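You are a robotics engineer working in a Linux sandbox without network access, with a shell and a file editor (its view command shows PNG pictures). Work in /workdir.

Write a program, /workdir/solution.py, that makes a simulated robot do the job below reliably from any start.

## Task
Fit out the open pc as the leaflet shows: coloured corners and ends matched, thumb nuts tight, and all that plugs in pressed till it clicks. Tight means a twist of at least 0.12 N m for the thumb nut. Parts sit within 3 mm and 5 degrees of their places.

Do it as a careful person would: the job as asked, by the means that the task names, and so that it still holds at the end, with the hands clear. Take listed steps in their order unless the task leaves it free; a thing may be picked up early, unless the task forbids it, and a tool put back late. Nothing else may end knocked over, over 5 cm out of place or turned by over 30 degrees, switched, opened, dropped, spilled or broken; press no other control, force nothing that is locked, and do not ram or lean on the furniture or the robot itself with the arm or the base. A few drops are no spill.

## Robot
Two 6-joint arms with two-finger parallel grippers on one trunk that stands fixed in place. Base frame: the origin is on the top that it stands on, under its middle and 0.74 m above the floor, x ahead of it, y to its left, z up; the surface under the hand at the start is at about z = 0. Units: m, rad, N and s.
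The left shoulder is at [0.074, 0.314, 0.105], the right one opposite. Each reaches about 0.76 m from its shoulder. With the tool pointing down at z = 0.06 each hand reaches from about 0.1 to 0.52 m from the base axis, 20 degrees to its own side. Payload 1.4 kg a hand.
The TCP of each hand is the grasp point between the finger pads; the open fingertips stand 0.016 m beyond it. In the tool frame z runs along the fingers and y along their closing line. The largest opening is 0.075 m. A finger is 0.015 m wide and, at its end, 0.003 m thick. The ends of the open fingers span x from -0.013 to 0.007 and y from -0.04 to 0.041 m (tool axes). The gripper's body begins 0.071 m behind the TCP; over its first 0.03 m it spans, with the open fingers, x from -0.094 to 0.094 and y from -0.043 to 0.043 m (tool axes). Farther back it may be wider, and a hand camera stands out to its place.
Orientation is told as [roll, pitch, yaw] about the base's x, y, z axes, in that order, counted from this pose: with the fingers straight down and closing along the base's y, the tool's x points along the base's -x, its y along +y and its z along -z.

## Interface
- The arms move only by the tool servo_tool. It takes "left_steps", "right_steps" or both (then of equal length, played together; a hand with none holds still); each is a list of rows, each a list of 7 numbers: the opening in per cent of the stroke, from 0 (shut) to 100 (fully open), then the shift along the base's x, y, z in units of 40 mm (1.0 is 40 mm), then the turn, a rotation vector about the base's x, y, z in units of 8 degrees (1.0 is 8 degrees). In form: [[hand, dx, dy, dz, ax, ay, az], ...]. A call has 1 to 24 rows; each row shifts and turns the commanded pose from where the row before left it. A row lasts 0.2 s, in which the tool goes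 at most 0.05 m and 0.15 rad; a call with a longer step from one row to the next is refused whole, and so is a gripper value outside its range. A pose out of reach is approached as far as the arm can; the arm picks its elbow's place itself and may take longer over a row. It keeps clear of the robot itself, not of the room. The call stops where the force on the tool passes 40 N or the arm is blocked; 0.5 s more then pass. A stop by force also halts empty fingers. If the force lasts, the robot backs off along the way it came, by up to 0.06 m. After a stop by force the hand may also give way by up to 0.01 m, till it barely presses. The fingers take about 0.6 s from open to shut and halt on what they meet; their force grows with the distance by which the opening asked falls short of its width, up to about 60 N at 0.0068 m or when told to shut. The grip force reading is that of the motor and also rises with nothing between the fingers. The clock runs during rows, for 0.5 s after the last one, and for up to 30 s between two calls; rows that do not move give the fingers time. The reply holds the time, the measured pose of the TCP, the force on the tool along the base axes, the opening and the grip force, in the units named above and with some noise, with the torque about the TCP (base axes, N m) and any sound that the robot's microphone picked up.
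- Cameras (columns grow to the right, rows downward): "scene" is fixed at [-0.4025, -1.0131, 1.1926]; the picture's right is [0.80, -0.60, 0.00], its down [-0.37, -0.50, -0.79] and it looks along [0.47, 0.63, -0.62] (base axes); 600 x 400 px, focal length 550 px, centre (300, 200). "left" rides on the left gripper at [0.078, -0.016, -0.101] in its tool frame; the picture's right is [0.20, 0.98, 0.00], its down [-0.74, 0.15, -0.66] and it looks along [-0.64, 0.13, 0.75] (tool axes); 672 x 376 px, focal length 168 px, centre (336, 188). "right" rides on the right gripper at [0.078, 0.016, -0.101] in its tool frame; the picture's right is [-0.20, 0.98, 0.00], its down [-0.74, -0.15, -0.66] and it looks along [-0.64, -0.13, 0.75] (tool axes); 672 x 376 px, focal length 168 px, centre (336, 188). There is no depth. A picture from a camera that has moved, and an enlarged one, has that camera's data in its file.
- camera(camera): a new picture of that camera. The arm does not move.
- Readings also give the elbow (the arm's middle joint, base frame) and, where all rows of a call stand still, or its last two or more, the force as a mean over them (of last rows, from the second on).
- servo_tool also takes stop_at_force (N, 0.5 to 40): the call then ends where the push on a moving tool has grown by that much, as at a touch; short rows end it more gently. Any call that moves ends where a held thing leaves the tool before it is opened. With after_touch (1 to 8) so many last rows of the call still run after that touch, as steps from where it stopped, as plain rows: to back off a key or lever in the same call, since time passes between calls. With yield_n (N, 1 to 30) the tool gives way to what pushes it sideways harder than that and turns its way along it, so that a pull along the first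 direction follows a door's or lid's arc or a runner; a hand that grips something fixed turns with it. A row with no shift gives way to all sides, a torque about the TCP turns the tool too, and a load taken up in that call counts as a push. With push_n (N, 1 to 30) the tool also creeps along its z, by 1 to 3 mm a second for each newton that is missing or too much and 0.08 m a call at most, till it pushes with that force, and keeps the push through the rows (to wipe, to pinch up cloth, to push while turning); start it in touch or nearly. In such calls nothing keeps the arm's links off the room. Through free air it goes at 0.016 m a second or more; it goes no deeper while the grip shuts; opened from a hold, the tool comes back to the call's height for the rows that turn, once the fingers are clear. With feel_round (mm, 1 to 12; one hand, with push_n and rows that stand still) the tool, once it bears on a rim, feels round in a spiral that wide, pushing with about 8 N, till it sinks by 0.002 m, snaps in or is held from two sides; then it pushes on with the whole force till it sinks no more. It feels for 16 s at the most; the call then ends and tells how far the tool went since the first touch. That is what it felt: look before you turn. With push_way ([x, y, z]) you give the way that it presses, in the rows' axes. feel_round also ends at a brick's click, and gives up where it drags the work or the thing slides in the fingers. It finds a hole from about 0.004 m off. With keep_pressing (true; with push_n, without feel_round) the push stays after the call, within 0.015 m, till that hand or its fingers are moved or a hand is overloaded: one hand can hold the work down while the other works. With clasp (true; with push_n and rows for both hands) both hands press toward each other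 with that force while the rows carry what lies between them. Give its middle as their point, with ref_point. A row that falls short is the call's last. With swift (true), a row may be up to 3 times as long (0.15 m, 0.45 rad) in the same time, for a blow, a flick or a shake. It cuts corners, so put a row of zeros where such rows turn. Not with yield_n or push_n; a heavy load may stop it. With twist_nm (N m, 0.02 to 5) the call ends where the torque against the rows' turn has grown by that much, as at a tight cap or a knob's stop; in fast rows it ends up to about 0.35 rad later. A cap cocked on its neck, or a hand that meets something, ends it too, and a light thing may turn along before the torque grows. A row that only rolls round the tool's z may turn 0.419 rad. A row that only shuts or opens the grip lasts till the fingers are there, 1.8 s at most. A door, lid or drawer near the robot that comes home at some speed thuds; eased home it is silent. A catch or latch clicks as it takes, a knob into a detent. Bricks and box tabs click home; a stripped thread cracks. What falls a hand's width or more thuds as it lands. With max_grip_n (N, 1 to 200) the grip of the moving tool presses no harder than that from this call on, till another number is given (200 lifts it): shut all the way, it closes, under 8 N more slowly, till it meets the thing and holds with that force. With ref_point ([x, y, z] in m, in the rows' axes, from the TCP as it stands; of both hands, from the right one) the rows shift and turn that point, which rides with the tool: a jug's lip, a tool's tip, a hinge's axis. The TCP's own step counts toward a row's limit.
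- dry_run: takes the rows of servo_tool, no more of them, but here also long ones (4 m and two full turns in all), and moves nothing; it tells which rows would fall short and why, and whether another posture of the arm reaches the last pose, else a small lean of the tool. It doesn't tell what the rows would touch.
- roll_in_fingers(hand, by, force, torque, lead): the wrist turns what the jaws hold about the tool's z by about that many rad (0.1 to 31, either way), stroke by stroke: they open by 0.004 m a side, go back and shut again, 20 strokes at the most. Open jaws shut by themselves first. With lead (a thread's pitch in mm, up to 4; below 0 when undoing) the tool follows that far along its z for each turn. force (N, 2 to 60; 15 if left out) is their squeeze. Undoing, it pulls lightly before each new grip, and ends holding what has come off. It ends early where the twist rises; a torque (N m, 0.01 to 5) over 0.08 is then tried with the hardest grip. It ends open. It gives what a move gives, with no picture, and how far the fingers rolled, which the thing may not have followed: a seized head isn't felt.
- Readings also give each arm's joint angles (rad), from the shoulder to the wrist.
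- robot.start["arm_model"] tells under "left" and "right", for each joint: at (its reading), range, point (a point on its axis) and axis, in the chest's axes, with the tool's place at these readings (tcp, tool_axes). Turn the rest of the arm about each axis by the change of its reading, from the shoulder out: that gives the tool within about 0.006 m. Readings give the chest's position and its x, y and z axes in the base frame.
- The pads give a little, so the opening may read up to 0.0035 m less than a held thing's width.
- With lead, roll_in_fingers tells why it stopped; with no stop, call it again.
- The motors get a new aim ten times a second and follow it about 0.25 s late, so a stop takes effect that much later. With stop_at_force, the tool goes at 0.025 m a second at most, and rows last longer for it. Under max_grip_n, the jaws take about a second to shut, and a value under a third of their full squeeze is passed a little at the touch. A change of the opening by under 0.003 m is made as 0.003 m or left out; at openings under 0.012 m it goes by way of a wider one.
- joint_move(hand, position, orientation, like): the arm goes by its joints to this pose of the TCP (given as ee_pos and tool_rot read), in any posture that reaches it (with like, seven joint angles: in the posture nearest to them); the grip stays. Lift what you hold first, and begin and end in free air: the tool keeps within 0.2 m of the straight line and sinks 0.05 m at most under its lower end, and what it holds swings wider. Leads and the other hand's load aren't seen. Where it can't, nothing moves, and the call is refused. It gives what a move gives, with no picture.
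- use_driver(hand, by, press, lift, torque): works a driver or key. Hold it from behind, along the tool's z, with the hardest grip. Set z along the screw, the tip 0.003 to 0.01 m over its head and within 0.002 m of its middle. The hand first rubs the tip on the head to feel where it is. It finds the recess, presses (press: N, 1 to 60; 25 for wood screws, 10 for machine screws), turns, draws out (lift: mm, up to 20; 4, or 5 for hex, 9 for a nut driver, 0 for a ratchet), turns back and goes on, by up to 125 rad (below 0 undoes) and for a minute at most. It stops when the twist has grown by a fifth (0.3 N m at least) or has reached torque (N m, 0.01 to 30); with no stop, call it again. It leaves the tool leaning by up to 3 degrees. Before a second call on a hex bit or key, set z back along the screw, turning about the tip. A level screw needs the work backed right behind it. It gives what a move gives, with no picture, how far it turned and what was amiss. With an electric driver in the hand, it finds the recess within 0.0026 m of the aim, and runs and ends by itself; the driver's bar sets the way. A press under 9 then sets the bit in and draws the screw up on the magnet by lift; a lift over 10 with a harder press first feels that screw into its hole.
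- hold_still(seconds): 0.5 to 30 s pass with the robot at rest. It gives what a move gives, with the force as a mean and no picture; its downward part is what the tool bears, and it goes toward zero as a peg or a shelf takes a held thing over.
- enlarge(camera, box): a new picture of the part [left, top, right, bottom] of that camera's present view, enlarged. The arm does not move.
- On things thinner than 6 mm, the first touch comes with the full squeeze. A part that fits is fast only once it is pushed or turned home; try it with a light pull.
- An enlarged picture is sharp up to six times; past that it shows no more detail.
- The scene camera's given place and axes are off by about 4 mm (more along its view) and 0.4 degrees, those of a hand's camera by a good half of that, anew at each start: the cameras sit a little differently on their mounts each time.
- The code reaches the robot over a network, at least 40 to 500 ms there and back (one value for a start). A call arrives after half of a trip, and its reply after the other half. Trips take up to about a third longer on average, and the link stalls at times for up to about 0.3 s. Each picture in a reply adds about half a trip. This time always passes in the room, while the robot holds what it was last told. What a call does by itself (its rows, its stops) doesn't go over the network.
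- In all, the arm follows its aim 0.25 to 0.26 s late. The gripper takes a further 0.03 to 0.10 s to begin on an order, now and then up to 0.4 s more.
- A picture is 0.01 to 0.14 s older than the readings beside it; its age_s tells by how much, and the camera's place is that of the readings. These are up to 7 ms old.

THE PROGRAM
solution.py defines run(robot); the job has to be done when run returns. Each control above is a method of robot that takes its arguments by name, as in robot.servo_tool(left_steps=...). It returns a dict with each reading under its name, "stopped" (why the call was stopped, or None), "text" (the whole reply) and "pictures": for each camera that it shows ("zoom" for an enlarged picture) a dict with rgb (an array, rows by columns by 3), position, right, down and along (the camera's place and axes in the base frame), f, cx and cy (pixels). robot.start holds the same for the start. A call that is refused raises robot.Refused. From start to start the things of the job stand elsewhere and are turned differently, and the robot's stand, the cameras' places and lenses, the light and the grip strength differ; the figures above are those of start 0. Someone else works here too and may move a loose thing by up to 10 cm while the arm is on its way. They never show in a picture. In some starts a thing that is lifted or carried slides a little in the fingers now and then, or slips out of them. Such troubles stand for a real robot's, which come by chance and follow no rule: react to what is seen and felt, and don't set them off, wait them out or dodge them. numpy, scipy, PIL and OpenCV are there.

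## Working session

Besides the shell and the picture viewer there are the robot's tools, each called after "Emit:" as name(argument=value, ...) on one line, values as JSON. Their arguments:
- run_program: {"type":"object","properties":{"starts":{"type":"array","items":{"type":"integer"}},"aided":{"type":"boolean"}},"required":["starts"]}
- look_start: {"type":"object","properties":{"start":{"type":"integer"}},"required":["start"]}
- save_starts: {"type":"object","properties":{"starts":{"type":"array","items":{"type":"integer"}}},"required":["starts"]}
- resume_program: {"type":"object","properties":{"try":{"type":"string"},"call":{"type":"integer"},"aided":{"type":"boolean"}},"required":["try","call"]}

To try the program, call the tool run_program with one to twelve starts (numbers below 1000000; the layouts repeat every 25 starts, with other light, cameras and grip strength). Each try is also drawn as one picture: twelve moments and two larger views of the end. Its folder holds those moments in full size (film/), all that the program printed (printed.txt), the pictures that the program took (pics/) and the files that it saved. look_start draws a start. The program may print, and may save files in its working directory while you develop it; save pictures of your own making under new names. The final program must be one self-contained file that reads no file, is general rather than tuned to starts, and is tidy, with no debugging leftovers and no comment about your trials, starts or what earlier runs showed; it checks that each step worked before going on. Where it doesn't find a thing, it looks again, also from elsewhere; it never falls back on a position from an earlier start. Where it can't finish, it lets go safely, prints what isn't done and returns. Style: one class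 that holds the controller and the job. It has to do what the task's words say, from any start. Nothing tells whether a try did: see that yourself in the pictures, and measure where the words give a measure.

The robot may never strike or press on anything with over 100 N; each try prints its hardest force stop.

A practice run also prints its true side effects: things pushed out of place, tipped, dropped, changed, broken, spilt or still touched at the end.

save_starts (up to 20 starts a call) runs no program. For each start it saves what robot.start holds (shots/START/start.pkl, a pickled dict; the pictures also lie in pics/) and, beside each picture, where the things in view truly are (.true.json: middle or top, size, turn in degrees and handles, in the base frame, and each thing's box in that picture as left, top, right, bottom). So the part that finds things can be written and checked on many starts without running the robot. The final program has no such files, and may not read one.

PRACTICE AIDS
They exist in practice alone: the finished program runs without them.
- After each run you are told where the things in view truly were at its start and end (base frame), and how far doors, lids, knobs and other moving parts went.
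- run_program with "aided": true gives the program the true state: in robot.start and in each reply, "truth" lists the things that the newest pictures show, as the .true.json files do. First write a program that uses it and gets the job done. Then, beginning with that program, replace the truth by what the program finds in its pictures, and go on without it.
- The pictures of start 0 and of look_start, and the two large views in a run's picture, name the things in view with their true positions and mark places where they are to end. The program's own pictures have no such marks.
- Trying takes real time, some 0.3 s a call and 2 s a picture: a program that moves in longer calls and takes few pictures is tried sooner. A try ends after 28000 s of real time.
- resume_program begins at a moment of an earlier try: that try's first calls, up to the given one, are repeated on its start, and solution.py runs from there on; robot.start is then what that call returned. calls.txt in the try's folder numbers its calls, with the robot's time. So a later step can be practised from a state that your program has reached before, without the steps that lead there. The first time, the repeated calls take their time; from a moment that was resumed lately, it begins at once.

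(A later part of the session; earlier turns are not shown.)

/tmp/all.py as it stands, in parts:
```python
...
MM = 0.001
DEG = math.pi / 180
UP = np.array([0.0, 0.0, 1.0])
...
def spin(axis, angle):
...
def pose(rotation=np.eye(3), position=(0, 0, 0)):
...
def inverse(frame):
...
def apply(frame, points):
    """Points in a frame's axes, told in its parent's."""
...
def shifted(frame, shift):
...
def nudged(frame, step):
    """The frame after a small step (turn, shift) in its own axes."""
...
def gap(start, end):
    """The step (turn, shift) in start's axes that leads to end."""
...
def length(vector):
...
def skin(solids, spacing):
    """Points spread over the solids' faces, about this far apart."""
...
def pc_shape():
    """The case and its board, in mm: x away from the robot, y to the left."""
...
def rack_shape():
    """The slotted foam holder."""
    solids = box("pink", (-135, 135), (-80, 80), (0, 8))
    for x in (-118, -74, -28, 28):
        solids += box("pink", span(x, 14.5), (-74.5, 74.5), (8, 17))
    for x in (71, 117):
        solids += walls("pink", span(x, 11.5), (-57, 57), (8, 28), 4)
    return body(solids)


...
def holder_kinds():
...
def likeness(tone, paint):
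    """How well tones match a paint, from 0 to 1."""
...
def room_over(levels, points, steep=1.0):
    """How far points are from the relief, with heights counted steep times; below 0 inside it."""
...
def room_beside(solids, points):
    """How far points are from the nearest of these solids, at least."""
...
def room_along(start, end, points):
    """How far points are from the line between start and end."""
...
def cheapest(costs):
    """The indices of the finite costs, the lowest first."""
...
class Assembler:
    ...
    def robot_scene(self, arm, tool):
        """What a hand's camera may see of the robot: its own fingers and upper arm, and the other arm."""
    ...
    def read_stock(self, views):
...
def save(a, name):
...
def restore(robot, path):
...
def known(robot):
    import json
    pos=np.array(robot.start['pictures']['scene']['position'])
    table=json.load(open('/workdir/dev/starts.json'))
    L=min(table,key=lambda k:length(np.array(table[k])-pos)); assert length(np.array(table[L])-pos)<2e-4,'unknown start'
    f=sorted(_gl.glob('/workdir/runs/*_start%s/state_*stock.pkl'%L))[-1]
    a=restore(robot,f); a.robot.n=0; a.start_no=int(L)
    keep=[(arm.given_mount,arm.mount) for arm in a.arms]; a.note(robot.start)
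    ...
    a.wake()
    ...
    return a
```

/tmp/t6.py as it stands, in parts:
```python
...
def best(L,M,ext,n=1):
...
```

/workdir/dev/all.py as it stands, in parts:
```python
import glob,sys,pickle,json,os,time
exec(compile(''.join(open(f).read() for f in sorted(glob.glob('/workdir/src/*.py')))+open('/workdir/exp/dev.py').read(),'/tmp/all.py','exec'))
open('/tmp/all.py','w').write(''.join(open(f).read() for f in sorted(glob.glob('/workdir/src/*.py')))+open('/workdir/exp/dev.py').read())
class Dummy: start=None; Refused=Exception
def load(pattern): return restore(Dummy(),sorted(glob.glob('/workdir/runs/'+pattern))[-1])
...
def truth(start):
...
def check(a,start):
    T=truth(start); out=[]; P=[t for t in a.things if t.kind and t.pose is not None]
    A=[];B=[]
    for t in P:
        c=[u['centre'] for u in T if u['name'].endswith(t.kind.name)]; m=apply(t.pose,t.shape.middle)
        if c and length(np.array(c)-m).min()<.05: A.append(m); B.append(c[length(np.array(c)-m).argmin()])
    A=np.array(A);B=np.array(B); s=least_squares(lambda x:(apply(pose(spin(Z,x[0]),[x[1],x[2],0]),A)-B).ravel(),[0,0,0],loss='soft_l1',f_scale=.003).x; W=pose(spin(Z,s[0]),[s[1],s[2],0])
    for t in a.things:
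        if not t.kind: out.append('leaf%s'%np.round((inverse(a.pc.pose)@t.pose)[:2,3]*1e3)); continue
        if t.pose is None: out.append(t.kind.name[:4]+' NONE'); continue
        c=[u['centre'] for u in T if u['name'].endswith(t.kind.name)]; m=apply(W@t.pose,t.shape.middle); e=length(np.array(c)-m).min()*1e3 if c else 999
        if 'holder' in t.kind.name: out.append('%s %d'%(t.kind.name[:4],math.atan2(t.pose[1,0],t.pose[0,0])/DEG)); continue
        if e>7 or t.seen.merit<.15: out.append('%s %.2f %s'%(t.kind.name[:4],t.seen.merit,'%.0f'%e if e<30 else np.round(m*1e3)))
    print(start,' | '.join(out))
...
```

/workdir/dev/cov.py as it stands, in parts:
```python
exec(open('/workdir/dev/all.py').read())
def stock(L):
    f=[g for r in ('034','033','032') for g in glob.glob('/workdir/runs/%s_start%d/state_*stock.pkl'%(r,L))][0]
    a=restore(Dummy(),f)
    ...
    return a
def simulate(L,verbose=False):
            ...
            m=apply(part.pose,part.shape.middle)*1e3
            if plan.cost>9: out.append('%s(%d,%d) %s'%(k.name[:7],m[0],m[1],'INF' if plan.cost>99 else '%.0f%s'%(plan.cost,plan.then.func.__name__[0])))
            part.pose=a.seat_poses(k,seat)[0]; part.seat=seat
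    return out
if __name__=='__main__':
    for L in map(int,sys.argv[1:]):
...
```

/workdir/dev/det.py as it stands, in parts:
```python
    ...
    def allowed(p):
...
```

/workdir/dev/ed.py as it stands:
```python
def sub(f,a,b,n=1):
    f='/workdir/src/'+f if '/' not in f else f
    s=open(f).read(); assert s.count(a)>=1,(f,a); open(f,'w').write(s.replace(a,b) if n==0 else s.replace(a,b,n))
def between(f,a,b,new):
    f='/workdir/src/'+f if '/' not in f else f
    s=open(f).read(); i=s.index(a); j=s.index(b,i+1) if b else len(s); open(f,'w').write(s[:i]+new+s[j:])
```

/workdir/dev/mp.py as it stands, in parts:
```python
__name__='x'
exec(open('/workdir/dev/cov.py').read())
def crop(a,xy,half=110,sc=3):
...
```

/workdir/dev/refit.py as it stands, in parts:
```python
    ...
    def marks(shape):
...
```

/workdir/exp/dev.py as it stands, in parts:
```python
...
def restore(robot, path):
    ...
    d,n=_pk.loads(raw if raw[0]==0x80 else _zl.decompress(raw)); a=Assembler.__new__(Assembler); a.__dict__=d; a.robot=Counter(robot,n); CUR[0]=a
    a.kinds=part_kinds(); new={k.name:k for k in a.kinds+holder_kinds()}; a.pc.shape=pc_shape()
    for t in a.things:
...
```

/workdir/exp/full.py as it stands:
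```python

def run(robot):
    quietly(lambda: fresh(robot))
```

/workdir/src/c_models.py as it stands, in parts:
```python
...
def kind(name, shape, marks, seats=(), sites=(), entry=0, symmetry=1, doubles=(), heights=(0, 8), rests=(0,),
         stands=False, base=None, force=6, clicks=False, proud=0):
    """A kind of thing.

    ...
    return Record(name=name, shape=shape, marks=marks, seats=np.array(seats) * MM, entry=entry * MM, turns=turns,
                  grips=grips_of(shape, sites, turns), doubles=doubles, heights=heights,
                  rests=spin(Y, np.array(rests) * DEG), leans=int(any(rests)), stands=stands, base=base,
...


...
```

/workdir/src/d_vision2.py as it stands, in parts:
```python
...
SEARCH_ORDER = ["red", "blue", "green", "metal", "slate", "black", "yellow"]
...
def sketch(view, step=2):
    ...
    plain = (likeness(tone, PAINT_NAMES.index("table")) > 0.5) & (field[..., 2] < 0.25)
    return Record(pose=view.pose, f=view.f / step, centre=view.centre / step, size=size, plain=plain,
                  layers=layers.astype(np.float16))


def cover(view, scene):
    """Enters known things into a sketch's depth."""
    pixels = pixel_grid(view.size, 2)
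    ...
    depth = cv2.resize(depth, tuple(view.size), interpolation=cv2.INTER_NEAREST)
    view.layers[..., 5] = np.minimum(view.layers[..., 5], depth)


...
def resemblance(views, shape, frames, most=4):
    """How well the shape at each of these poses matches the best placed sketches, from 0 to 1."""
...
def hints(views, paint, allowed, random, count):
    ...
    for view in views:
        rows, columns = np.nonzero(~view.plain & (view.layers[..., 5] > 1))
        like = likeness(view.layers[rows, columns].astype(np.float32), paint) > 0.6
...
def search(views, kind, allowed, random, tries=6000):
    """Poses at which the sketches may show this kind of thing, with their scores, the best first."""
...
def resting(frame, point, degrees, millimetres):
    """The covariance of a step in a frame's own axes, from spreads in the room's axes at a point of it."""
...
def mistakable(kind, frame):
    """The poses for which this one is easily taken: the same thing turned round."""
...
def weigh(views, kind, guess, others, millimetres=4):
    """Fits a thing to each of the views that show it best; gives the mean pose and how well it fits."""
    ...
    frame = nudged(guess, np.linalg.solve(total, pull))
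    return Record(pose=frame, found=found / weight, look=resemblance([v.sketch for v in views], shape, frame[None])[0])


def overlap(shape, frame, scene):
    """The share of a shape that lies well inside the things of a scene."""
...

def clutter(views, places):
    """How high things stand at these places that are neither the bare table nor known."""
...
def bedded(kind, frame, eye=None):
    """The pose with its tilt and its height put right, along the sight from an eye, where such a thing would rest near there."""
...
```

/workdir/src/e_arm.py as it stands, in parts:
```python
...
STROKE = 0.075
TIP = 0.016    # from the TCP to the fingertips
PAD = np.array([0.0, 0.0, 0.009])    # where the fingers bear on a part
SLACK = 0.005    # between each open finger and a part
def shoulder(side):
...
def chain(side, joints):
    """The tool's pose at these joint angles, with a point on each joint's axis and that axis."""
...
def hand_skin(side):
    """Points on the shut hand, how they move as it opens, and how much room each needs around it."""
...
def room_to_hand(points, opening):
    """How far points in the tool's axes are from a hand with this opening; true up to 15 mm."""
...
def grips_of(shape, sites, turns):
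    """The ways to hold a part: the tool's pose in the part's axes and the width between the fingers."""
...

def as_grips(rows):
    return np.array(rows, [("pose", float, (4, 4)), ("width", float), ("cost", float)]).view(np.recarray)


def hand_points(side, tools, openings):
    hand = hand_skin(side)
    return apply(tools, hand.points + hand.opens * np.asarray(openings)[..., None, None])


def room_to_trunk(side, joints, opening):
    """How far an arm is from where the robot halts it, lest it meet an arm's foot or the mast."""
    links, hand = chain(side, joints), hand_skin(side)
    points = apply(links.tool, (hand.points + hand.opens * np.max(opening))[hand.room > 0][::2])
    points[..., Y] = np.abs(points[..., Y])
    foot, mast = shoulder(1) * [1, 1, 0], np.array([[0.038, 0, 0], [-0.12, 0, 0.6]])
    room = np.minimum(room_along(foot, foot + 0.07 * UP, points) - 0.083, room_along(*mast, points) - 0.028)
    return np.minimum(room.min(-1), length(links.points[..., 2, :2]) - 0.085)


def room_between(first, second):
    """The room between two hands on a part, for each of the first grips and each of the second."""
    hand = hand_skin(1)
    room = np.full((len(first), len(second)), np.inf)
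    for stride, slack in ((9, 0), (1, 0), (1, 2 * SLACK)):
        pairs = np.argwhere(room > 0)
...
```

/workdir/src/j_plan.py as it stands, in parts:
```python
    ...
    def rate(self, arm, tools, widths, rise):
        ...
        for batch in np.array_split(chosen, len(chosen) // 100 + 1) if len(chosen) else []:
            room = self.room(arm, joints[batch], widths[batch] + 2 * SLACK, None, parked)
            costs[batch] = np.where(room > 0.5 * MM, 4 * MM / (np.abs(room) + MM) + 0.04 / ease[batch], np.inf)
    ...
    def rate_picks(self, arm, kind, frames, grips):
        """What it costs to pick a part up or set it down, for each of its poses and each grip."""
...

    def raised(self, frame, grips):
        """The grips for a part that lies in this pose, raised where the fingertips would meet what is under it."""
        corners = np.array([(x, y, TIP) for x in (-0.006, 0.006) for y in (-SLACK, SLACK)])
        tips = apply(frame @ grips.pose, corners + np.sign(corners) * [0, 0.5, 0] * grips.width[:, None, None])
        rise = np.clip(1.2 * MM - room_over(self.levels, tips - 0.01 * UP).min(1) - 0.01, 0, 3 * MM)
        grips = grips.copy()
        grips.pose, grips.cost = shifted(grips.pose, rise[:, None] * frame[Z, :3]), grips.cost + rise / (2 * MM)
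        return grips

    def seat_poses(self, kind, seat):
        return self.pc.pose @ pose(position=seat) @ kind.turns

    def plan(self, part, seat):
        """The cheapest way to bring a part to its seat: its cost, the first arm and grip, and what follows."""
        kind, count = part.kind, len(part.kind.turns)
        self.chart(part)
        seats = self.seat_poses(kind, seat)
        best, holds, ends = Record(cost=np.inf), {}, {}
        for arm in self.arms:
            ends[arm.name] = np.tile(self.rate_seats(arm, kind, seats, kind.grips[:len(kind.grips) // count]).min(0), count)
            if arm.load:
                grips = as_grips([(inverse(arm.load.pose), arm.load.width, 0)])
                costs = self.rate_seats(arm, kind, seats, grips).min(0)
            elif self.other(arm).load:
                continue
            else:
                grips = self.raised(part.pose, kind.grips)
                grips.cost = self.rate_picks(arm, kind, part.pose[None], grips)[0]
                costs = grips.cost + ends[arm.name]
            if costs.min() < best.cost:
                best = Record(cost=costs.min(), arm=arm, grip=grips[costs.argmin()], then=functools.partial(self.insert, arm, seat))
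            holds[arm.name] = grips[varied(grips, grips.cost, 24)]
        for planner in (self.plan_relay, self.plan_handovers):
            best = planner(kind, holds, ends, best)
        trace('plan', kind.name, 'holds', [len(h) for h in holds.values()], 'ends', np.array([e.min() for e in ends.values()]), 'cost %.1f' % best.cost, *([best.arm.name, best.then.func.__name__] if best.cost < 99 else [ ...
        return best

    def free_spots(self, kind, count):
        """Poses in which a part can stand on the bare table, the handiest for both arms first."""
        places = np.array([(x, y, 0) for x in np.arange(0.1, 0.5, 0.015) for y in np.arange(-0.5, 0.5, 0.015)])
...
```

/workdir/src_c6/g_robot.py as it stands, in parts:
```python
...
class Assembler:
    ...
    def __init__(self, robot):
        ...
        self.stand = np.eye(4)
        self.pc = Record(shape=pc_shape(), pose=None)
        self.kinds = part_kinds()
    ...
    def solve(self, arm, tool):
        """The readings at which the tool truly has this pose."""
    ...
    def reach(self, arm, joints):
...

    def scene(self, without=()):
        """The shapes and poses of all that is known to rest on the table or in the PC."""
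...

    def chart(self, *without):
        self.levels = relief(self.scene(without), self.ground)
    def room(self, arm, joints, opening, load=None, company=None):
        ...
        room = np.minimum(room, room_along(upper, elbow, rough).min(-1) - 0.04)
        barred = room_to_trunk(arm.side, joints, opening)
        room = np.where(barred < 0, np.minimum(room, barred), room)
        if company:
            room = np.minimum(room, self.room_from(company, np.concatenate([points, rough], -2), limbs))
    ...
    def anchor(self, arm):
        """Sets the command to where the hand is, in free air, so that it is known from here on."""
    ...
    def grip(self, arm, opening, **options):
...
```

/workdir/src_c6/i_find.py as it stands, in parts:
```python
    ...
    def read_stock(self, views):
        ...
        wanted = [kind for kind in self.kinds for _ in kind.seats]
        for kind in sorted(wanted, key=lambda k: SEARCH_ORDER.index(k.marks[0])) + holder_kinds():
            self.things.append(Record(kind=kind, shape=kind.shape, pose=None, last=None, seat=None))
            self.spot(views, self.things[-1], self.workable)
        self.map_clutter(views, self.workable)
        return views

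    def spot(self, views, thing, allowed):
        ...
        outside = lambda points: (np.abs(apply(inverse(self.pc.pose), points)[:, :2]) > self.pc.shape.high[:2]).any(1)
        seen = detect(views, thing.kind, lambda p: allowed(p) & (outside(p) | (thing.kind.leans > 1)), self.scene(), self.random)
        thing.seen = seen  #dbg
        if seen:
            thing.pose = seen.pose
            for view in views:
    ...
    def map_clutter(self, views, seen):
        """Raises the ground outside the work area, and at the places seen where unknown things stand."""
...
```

```bash
cd /workdir
python3 - <<'EOF'
exec(open('/workdir/dev/ed.py').read())
between('e_arm.py','def room_to_trunk(','def room_between(','''def room_to_trunk(side, joints, opening):
    """How far an arm is from where the robot halts it, lest it meet its own upper arm, an arm's foot or the mast."""
    links, hand = chain(side, joints), hand_skin(side)
    chosen = np.nonzero(hand.points[:, Z] < MM)[0][::3]
    points = apply(links.tool, hand.points[chosen] + hand.opens[chosen] * np.max(opening))
    room = room_along(links.points[..., 1:2, :], links.points[..., 2:3, :], points) - 0.049
    room = np.minimum(room, room_along(np.array([0.034, 0, 0]), np.array([-0.26, 0, 0.6]), points) - 0.041)
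    points = np.abs(np.abs(points) * [0, 1, 0] + points * [1, 0, 1] - shoulder(1) * [1, 1, 0])
    room = np.minimum(room, room_along(0 * UP, 0.11 * UP, points) - 0.062)
    room = np.minimum(room, length(np.maximum(points - [0.007, 0.076, 0.044], 0)) - 0.039)
    room += 0.013 * (hand.points[chosen, X] > 0.02)
    return np.minimum(room.min(-1), length(links.points[..., 2, :2]) - 0.085)


''')
sub('g_robot.py','''        barred = room_to_trunk(arm.side, joints, opening)
        room = np.where(barred < 0, np.minimum(room, barred), room)
''','''        room = np.minimum(room, 1.5 * room_to_trunk(arm.side, joints, opening))
''')
between('e_arm.py','def as_grips(','def hand_points(','''def as_grips(rows):
    """Grips from rows of pose, width and cost; each also gets the pose and the opening in which the fingers close."""
    fields = [("pose", float, (4, 4)), ("width", float), ("cost", float), ("approach", float, (4, 4)), ("opening", float)]
    return np.array([(*row, row[0], min(row[1] + 2 * SLACK, STROKE)) for row in rows], fields).view(np.recarray)


''')
between('j_plan.py','    def raised(','    def seat_poses(','''    def raised(self, frame, grips):
        """The grips for a part that lies in this pose, raised where the fingertips would meet what is under it."""
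        corners = np.array([(x, y, TIP) for x in (-0.006, 0.006) for y in (-SLACK, SLACK)])
        tips = apply(frame @ grips.pose, corners + np.sign(corners) * [0, 0.5, 0] * grips.width[:, None, None])
        rise = np.clip(1.2 * MM - room_over(self.levels, tips - 0.01 * UP).min(1) - 0.01, 0, 3 * MM)
        grips = grips.copy()
        grips.pose = grips.approach = shifted(grips.pose, rise[:, None] * frame[Z, :3])
        grips.cost += rise / (2 * MM)
        return grips

    def picks(self, arm, part, askew):
        """A part's grips with what it costs to pick it up in each.

        If need be the fingers close askew and wider, and so turn the part into the grip."""
        grips = self.raised(part.pose, part.kind.grips)
        grips.cost = self.rate_picks(arm, part.kind, part.pose[None], grips)[0]
        upper = np.nonzero((part.pose @ grips.pose)[:, Z, Z] < -0.3)[0]
        if askew and len(upper):
            index = self.random.choice(upper, 12000)
            steps = self.random.uniform(-1, 1, (len(index), 6)) * [25 * DEG, 4 * DEG, 30 * DEG, 3 * MM, 2 * MM, 0]
            steps *= self.random.random((len(index), 1)) ** 0.5
            trials = part.kind.grips[index]
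            trials.pose = nudged(trials.pose @ pose(position=PAD), steps) @ pose(position=-PAD)
            trials.cost += 2 + (length(steps[:, :3]) / (14 * DEG)) ** 2
            near = np.nonzero(self.reach(arm, self.solve(arm, part.pose @ trials.pose)) > 0.03)[0][:2500]
            index, trials = index[near], self.raised(part.pose, trials[near])
            points = apply(inverse(trials.pose), part.kind.skin)
            for _ in range(5):
                tight = room_to_hand(points, np.minimum(trials.width[:, None] + 2 * SLACK, STROKE)).min(1, initial=1) < 2 * MM
                trials.width += 4 * MM * tight
            index, trials = index[~tight], self.raised(part.pose, trials[~tight])
            costs = self.rate_picks(arm, part.kind, part.pose[None], trials)[0]
            for k in cheapest(costs):
                if costs[k] < grips.cost[index[k]]:
                    grips[index[k]] = (*grips[index[k]].item()[:2], costs[k], trials.pose[k],
                                       min(trials.width[k] + 2 * SLACK, STROKE))
        return grips

''')
sub('j_plan.py','''                grips = self.raised(part.pose, kind.grips)
                grips.cost = self.rate_picks(arm, kind, part.pose[None], grips)[0]
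''','''                grips = self.picks(arm, part, askew)
''')
sub('j_plan.py','def plan(self, part, seat):','def plan(self, part, seat, askew=False):')
sub('j_plan.py','''  #dbg
        return best

    def free''','''  #dbg
        if best.cost > 15 and not askew and not any(arm.load for arm in self.arms):
            return self.plan(part, seat, True)
        return best

    def free''')
sub('j_plan.py','widths[batch] + 2 * SLACK, None','np.minimum(widths[batch] + 2 * SLACK, STROKE), None')
sub('c_models.py','grips=grips_of(shape, sites, turns),','skin=skin(shape.solids, 5 * MM), grips=grips_of(shape, sites, turns),')
sub('/workdir/dev/cov.py',"plan.then.func.__name__[0])","plan.then.func.__name__[0]+('' if np.allclose(plan.grip.pose,plan.grip.approach) else ' askew%d'%(length(gap(plan.grip.pose,plan.grip.approach)[:3])/DEG)))")
sub('/workdir/dev/cov.py','plan.cost>9','plan.cost>12.5')
EOF
cat > dev/cov.sh <<'EOF'
cd /workdir; export OMP_NUM_THREADS=1 OPENBLAS_NUM_THREADS=1
python3 dev/${1:-cov}.py ${2:-0 1 2 3 4 5 6 7 8 9} > /tmp/c1.txt 2>&1 &  python3 dev/${1:-cov}.py ${3:-10 11 12 13 14 15 16 17 18 19} > /tmp/c2.txt 2>&1; wait; cat /tmp/c1.txt /tmp/c2.txt
EOF
chmod +x dev/cov.sh; dev/cov.sh
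```

```text
0  t7
1  t12
2 graphic(515,143) 17h askew10 t7
3 process(662,574) INF t8
4  t5
5  t8
6  t5
7  t7
8  t4
9  t6
10 network(422,456) 14h askew5 t10
11 thumb n(663,105) INF t10
12  t6
13 graphic(682,-404) INF t6
14 graphic(492,493) 15h askew10 t8
15 thumb n MISSING t7
16  t8
17 thumb n(173,66) 16h askew17 t13
18 thumb n(132,323) 21h askew29 t12
19 thumb n MISSING t4
```

```bash
cd /workdir && cat exp/stock.py | head -20; python3 - <<'EOF'
exec(open('/workdir/dev/ed.py').read())
between('d_vision2.py','def overlap(','def clutter(','''def plausible(shape, frame, things):
    """Whether a shape rests on the table or on one of the things, and lies inside none of them."""
    points = apply(frame, shape.middle + 0.6 * (shape.skin - shape.middle))
    corners = apply(frame, shape.skin)
    rests = corners[:, Z].min() < 5 * MM
    for thing in things:
        if length(apply(thing.pose, thing.shape.middle) - points[0]) < 0.3:
            back = inverse(thing.pose)
            margin = 2 * MM if thing.kind and len(thing.kind.seats) else -MM
            if (room_beside(thing.shape.solids, apply(back, points)) < margin).mean() > 0.25:
                return False
            rests |= room_beside(thing.shape.solids, apply(back, corners)).min() < 6 * MM
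    return rests


def detect(views, kind, allowed, things, random):
    """The likeliest thing of this kind that the views show and that is none of the known things, or None."""
    scene, sightings = [(thing.shape, thing.pose) for thing in things], []

    def consider(frames, count):
        for frame in itertools.islice((f for f in frames if plausible(kind.shape, f, things)), count):
            seen = weigh(views, kind, frame, scene)
            sightings.extend([seen] * plausible(kind.shape, seen.pose, things))
        sightings.sort(key=lambda seen: -seen.merit)

    for _ in range(3):
        tried = np.array([apply(seen.pose, kind.shape.middle) for seen in sightings] + [9 * UP])
        fresh = lambda points: allowed(points) & (length(points[:, None] - tried).min(1) > 0.04)
        consider(search([view.sketch for view in views], kind, fresh, random)[0], 5)
        if sightings and sightings[0].merit > 0.33:
            break
    if sightings:
        consider(mistakable(kind, sightings[0].pose), 9)
    return sightings[0] if sightings and sightings[0].merit > 0.1 else None


''')
sub('d_vision2.py','''    return Record(pose=frame, found=found / weight, look=resemblance([v.sketch for v in views], shape, frame[None])[0])''','''    look = resemblance([view.sketch for view in views], shape, frame[None])[0]
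    return Record(pose=frame, found=found / weight, look=look, merit=found / weight * math.sqrt(max(look, 0)))''')
between('g_robot.py','    def scene(','    def chart(','''    def resting(self, without=()):
        """All that is known to rest on the table or in the PC."""
        held = [arm.load.part for arm in self.arms if arm.load]
        return [thing for thing in [self.pc] + self.things
                if thing.pose is not None and not any(thing is t for t in [*without, *held])]

    def scene(self, without=()):
        return [(thing.shape, thing.pose) for thing in self.resting(without)]

''')
sub('g_robot.py','Record(shape=pc_shape(), pose=None)','Record(kind=None, shape=pc_shape(), pose=None)')
sub('i_find.py','sorted(wanted, key=lambda k: SEARCH_ORDER.index(k.marks[0])) + holder_kinds()','holder_kinds() + sorted(wanted, key=lambda k: SEARCH_ORDER.index(k.marks[0]))')
sub('i_find.py','self.scene(), self.random)\n        thing.seen','self.resting(), self.random)\n        thing.seen')
sub('i_find.py','thing.pose = seen.pose','thing.pose = bedded(thing.kind, seen.pose)')
sub('/workdir/exp/dev.py','a.pc.shape=pc_shape()','a.pc.shape=pc_shape(); a.pc.kind=None')
EOF
grep -n "stockviews" -r dev/*.py | head -3
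```

```text
def only_stock(robot):
    a=CUR[0]=Assembler(Counter(robot)); a.wake()
    views = [view for arm in a.arms for view in a.sweep(arm, (0.6, -0.1, -0.8))]
    a.find_pc(views); a.calibrate(); views=a.take_stock(views); plot(a); save(a,'stock')
    _pk.dump([dict(rgb=cv2.imencode('.jpg',v.rgb,[1,97])[1],pose=v.pose,tool=v.tool,joints=v.joints,white=v.white,f=v.f,centre=v.centre,size=v.size,arm=v.arm.name,own=[f for s,f in v.own]) for v in views],open('stockviews.pk','wb'))
    return 'pc %s '%(a.pc.pose[:2,3]*1e3)+' '.join('%s %.2f'%(t.kind.name[:4],t.seen.merit if t.seen else 0) for t in a.things if t.kind and (not t.seen or t.seen.merit<.25))+' cpu %.0f MB %d'%(_tm.process_time(),_rs.getrusage(0).ru_maxrss>>10)
def run(robot):
    quietly(lambda: only_stock(robot))
```

```bash
cd /workdir && sed -i 's/self\.resting(/self.present(/g; s/def resting(self/def present(self/' src/*.py && cat > dev/st.py <<'EOF'
exec(open('/workdir/dev/all.py').read())
def stockviews(L):
    d=[g for r in ('034','033') for g in glob.glob('/workdir/runs/%s_start%d'%(r,L))][0]
    a=restore(Dummy(),d+'/state_*stock.pkl'); V=[]
    for v in pickle.load(open(d+'/stockviews.pk','rb')):
        v=Record(**v); v.arm=a.arms[v.arm=='right']; v.rgb=cv2.imdecode(v.rgb,1)
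        v.own=[(s,f) for (s,_),f in zip(a.robot_scene(v.arm,v.tool),v.own)]; V.append(v)
    return a,V
def verdict(a,L):
    T=truth(L); out=[]; P=[t for t in a.things if t.kind and t.pose is not None]; used=set()
    mid=lambda t: apply(t.pose,[0,0,.005] if t.kind.proud else t.shape.middle)
    for t in a.things:
        if not t.kind: continue
        if t.pose is None: out.append(t.kind.name[:5]+' NONE'); continue
        c=[(length((np.array(u['centre'])-mid(t))[:2]),i) for i,u in enumerate(T) if u['name'].endswith(t.kind.name.replace(' holder',' foam holder')) and i not in used]
        e,i=min(c+[(9,-1)])
        if e<.022: used.add(i)
        if e>.022 or t.seen.merit<.2: out.append('%s %.2f %s'%(t.kind.name[:5],t.seen.merit,'ok' if e<.022 else '?%s'%np.round(mid(t)*1e3)))
    names=tuple(k.name for k in a.kinds)
    return ' | '.join(out+['MISS %s %s'%(u['name'],np.array(u['centre'])*1e3) for i,u in enumerate(T) if u['name'].endswith(names) and i not in used])
if __name__=='__main__':
  for L in map(int,sys.argv[1:]):
    a,V=stockviews(L); t=time.time(); a.clutter*=0; a.read_stock(V); print(L,verdict(a,L),'t%.0f'%(time.time()-t),flush=True)
    a.robot=Record(n=0); os.makedirs('/workdir/runs/x_start%d'%L,exist_ok=True); os.chdir('/workdir/runs/x_start%d'%L); save(a,'stock')
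EOF
time dev/cov.sh st "2 3 7 9 10 11 12" "13 14 15 16 17 18 19"
```

```text
Traceback (most recent call last):
  File "/workdir/dev/st.py", line 23, in <module>
    a,V=stockviews(L); t=time.time(); a.clutter*=0; a.read_stock(V); print(L,verdict(a,L),'t%.0f'%(time.time()-t),flush=True)
                                                    ~~~~~~~~~~~~^^^
  File "/tmp/all.py", line 1748, in read_stock
    self.spot(views, self.things[-1], self.workable)
    ~~~~~~~~~^^^^^^^^^^^^^^^^^^^^^^^^^^^^^^^^^^^^^^^
  File "/tmp/all.py", line 1755, in spot
    seen = detect(views, thing.kind, lambda p: allowed(p) & (outside(p) | (thing.kind.leans > 1)), self.present(), self.random)
  File "/tmp/all.py", line 890, in detect
    consider(search([view.sketch for view in views], kind, fresh, random)[0], 5)
    ~~~~~~~~^^^^^^^^^^^^^^^^^^^^^^^^^^^^^^^^^^^^^^^^^^^^^^^^^^^^^^^^^^^^^^^^^^^^
  File "/tmp/all.py", line 884, in consider
    sightings.extend([seen] * plausible(kind.shape, seen.pose, things))
                     ~~~~~~~^~~~~~~~~~~~~~~~~~~~~~~~~~~~~~~~~~~~~~~~~~
TypeError: can't multiply sequence by non-int of type 'numpy.bool'
Traceback (most recent call last):
  File "/workdir/dev/st.py", line 23, in <module>
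    a,V=stockviews(L); t=time.time(); a.clutter*=0; a.read_stock(V); print(L,verdict(a,L),'t%.0f'%(time.time()-t),flush=True)
                                                    ~~~~~~~~~~~~^^^
  File "/tmp/all.py", line 1748, in read_stock
    self.spot(views, self.things[-1], self.workable)
    ~~~~~~~~~^^^^^^^^^^^^^^^^^^^^^^^^^^^^^^^^^^^^^^^
  File "/tmp/all.py", line 1755, in spot
    seen = detect(views, thing.kind, lambda p: allowed(p) & (outside(p) | (thing.kind.leans > 1)), self.present(), self.random)
  File "/tmp/all.py", line 890, in detect
    consider(search([view.sketch for view in views], kind, fresh, random)[0], 5)
    ~~~~~~~~^^^^^^^^^^^^^^^^^^^^^^^^^^^^^^^^^^^^^^^^^^^^^^^^^^^^^^^^^^^^^^^^^^^^
  File "/tmp/all.py", line 884, in consider
    sightings.extend([seen] * plausible(kind.shape, seen.pose, things))
                     ~~~~~~~^~~~~~~~~~~~~~~~~~~~~~~~~~~~~~~~~~~~~~~~~~
TypeError: can't multiply sequence by non-int of type 'numpy.bool'
real	0m9.857s
user	0m16.425s
sys	0m0.308s
```

```bash
cd /workdir && sed -i 's/    return rests$/    return bool(rests)/' src/d_vision2.py; time dev/cov.sh st "2 3 7 9 10 11 12" "13 14 15 16 17 18 19"
```

```text
2 pegge 0.30 ?[ 292. -210.   10.] | small 0.38 ?[ 195. -156.   10.] | proce NONE | thumb 0.43 ?[ 408. -322.    6.] | MISS thumb nut [ 384. -319.    8.] t34
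3 slott 0.32 ?[428. 493.  14.] | pegge 0.34 ?[ 265. -110.   10.] | proce NONE | MISS processor [252. -49.  23.] t33
7 slott 0.21 ?[346. 377.  14.] | pegge 0.36 ?[ 246. -247.   10.] | small 0.29 ?[ 636. -307.   10.] | proce 0.10 ?[484. 399.  22.] | thumb 0.31 ?[ 445. -303.    6.] | thumb 0.28 ?[ 531. -261.    6.] | MISS processor [ 233. -183.   23.] | MISS thumb nut [ 473. -292.    8.] | MISS thumb nut [ 555. -255.    8.] | MISS small heat sink [ 652. -289.   10.] t37
9 slott 0.28 ?[289. 458.  14.] | pegge 0.32 ?[ 282. -111.   10.] | proce NONE | MISS processor [261. -54.  23.] t30
10 slott 0.21 ?[263. 465.  14.] | pegge 0.31 ?[ 292. -107.   10.] | proce NONE | MISS processor [261. -54.  23.] t32
11 slott 0.26 ?[352. 622.  14.] | pegge 0.32 ?[283.  97.  10.] | case  0.41 ?[258.  44.  36.] | proce NONE | thumb 0.38 ?[172. 138.   6.] | MISS processor [261. 146.  23.] t35
12 slott 0.21 ?[362. 436.  14.] | pegge 0.32 ?[ 289. -147.   10.] | proce NONE t38
13 pegge 0.22 ?[ 213. -228.   10.] | graph 0.18 ?[495. 337.  44.] | proce NONE | thumb NONE | thumb NONE | MISS processor [ 188. -174.   23.] | MISS graphics card [515. 154.   8.] t40
14 slott 0.34 ?[284. 690.  14.] | pegge 0.34 ?[292.  89.  10.] | memor 0.36 ?[168. 728.  29.] | case  0.36 ?[268.  39.  36.] | graph 0.28 ?[491. 492.   9.] | proce NONE | thumb 0.33 ?[127. 288.   6.] | thumb 0.32 ?[390. 167.   6.] | disk  0.34 ?[347. 669.  45.] | MISS processor [273. 132.  23.] | MISS thumb nut [396. 136.   8.] | MISS thumb nut [151. 277.   8.] | MISS memory module [239. 704.  29.] | MISS graphics card [511. 473.   8.] | MISS disk drive [416. 635.  46.] t32
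15 slott 0.33 ?[373. 329.  14.] | pegge 0.30 ?[ 215. -209.   10.] | thumb 0.26 ?[ 500. -105.    6.] | thumb 0.18 ?[516. 245.   6.] | MISS thumb nut [ 461. -109.    8.] | MISS thumb nut [508. -80.   8.] t36
16 slott 0.34 ?[363. 655.  14.] | pegge 0.34 ?[298. 118.  10.] | proce 0.12 ?[512. 653.  28.] | thumb 0.43 ?[185. 189.   6.] | thumb 0.43 ?[ 95. 121.   6.] | MISS processor [272. 167.  23.] | MISS thumb nut [181. 167.   8.] t25
17 slott 0.36 ?[371. 147.  14.] | pegge 0.29 ?[ 267. -417.   10.] | proce NONE | thumb 0.27 ?[ 156. -415.    6.] | MISS processor [ 261. -354.   23.] | MISS thumb nut [ 182. -422.    8.] t40
18 slott 0.24 ?[221. 524.  14.] | pegge 0.27 ?[204. -24.  10.] | memor 0.53 ?[102. 522.  29.] | small 0.17 ?[560.  15.  10.] | netwo 0.20 ?[185. 524.  38.] | graph 0.41 ?[ 58. 601.  15.] | proce NONE | thumb 0.20 ?[137. 239.   6.] | thumb 0.12 ?[140. 227.  14.] | disk  0.44 ?[337. 525.  45.] | disk  0.40 ?[292. 525.  45.] | MISS processor [182.  26.  23.] | MISS thumb nut [498. 134.   8.] | MISS thumb nut [163. 247.   8.] | MISS small heat sink [572.  -5.  10.] | MISS memory module [177. 513.  29.] | MISS graphics card [ 92. 596.  13.] | MISS network card [218. 516.  39.] | MISS disk drive [321. 510.  46.] | MISS disk drive [367. 509.  46.] t41
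19 slott 0.23 ?[331. 377.  14.] | pegge 0.22 ?[ 285. -211.   10.] | graph 0.20 ok | proce 0.16 ?[504.  58.  22.] | thumb 0.17 ok | thumb 0.16 ok | MISS processor [ 261. -154.   23.] t41
real	4m22.824s
user	8m1.439s
sys	0m3.878s
```

```bash
cd /workdir && python3 - <<'EOF'
exec(open('/workdir/dev/ed.py').read())
sub('d_vision2.py','''size=size, plain=plain,
                  layers''','''size=size, plain=plain,
                  odd=~plain, layers''')
sub('d_vision2.py','''    """Enters known things into a sketch's depth."""''','''    """Enters known things into a sketch's depth, and strikes the pixels that have their colours off the odd ones."""''')
sub('d_vision2.py','''    view.layers[..., 5] = np.minimum(view.layers[..., 5], depth)
''','''    paints = cv2.resize(np.uint8(hit.paint.reshape(pixels.shape[:2])), tuple(view.size), interpolation=cv2.INTER_NEAREST)
    shown = cv2.dilate(np.uint8(depth < view.layers[..., 5]), np.ones((5, 5))) > 0
    for paint in np.unique(hit.paint[hit.thing >= 0]):
        near = view.odd & shown & (cv2.dilate(np.uint8((paints == paint) & (depth < 9)), np.ones((5, 5))) > 0)
        view.odd[near] = likeness(view.layers[near].astype(np.float32), paint) < 0.45
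    view.layers[..., 5] = np.minimum(view.layers[..., 5], depth)
''')
sub('d_vision2.py','shown = cv2.dilate','front = cv2.dilate'); sub('d_vision2.py','view.odd & shown &','view.odd & front &')
sub('d_vision2.py','np.nonzero(~view.plain & (view.layers[..., 5] > 1))','np.nonzero(view.odd)')
sub('d_vision2.py','rests |= room_beside(thing.shape.solids, apply(back, corners)).min() < 6 * MM','rests |= room_beside(thing.shape.bulk, apply(back, corners)).min() < 6 * MM')
sub('i_find.py','''        self.map_clutter(views, self.workable)
        return views''','''        for holder in self.present():
            if holder.kind and not len(holder.kind.seats):
                frames = [holder.pose] + mistakable(holder.kind, holder.pose)
                seen = max((weigh(views, holder.kind, f, self.scene([holder])) for f in frames), key=lambda seen: seen.merit)
                holder.pose = bedded(holder.kind, seen.pose)
        self.map_clutter(views, self.workable)
        return views''')
sub('/workdir/dev/st.py','''    for t in a.things:
        if not t.kind: continue''','''    A=[];B=[]
    for t in P:
        c=np.array([u['centre'] for u in T if u['name'].endswith(t.kind.name)])
        if len(c) and len(t.kind.seats)==1 and length(c-mid(t)).min()<.06: A.append(mid(t)); B.append(c[length(c-mid(t)).argmin()])
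    A=np.array(A);B=np.array(B); s=least_squares(lambda x:(apply(pose(spin(Z,x[0]),[x[1],x[2],0]),A)-B).ravel(),[0,0,0],loss='soft_l1',f_scale=.003).x; W=pose(spin(Z,s[0]),[s[1],s[2],0])
    mid=lambda t: apply(W@t.pose,[0,0,.005] if t.kind.proud else t.shape.middle)
    for t in a.things:
        if t.kind and not len(t.kind.seats) and t.pose is not None: out.append('%s %d'%(t.kind.name[:3],math.atan2(t.pose[1,0],t.pose[0,0])/DEG)); continue
        if not t.kind: continue''')
sub('/workdir/dev/st.py',"if e>.022 or t.seen.merit<.2: out.append('%s %.2f %s'%(t.kind.name[:5],t.seen.merit,'ok' if e<.022","if (e>.022 and len([u for u in T if u['name'].endswith(t.kind.name)])>=len(t.kind.seats)) or t.seen.merit<.2: out.append('%s %.2f %s'%(t.kind.name[:5],t.seen.merit,'ok' if e<.022")
EOF
time dev/cov.sh st "2 3 7 9 10 11 12" "13 14 15 16 17 18 19"
```

```text
2 slo -6 | peg -89 t36
3 slo 2 | peg -94 | proce 0.16 ok t35
7 slo 3 | peg -91 t36
9 slo 6 | peg -90 | proce 0.15 ok t31
10 slo 170 | peg -89 | proce 0.15 ok t36
11 slo 0 | peg -89 | proce 0.17 ok t25
12 slo 179 | peg -91 | thumb 0.17 ok t28
13 slo -3 | peg -77 | graph 0.17 ok | proce NONE | MISS processor [ 188. -174.   23.] t37
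14 slo -19 | peg -87 | proce 0.14 ok t33
15 slo 178 | peg -52 | thumb 0.17 ok t40
16 slo -178 | peg -90 | proce 0.18 ok t28
17 slo -6 | peg -91 | proce 0.16 ok t34
18 slo -178 | peg -85 | small 0.16 ok | netwo 0.15 ?[677. 147.  16.] | proce 0.19 ok | thumb 0.19 ok | thumb 0.16 ?[165. 298.   7.] | MISS thumb nut [498. 134.   8.] | MISS network card [218. 516.  39.] t30
19 slo 10 | peg -89 | graph 0.17 ok | proce 0.13 ?[502.   4.  22.] | thumb 0.18 ok | thumb NONE | MISS processor [ 261. -154.   23.] | MISS thumb nut [515.  33.   8.] t28
real	3m58.709s
user	7m26.672s
sys	0m2.331s
```

```bash
cd /workdir; wc -l src/*.py exp/dev.py exp/full.py; cat mk.sh
```

```text
    98 src/a_head.py
    90 src/b_solids.py
   221 src/c_models.py
   237 src/d_vision.py
   329 src/d_vision2.py
   230 src/e_arm.py
    55 src/f_map.py
    35 src/f_plan.py
   260 src/g_robot.py
   146 src/h_calib.py
   103 src/i_find.py
   177 src/j_plan.py
    84 src/k_work.py
   125 src/l_look.py
   176 src/m_hand.py
   104 src/n_job.py
    96 exp/dev.py
     3 exp/full.py
  2569 total
#!/bin/sh
cd /workdir; cat src/*.py exp/dev.py $1 > solution.py; python3 -m py_compile solution.py && python3 -m pyflakes solution.py 2>/dev/null | grep -v "imported but" | head
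```

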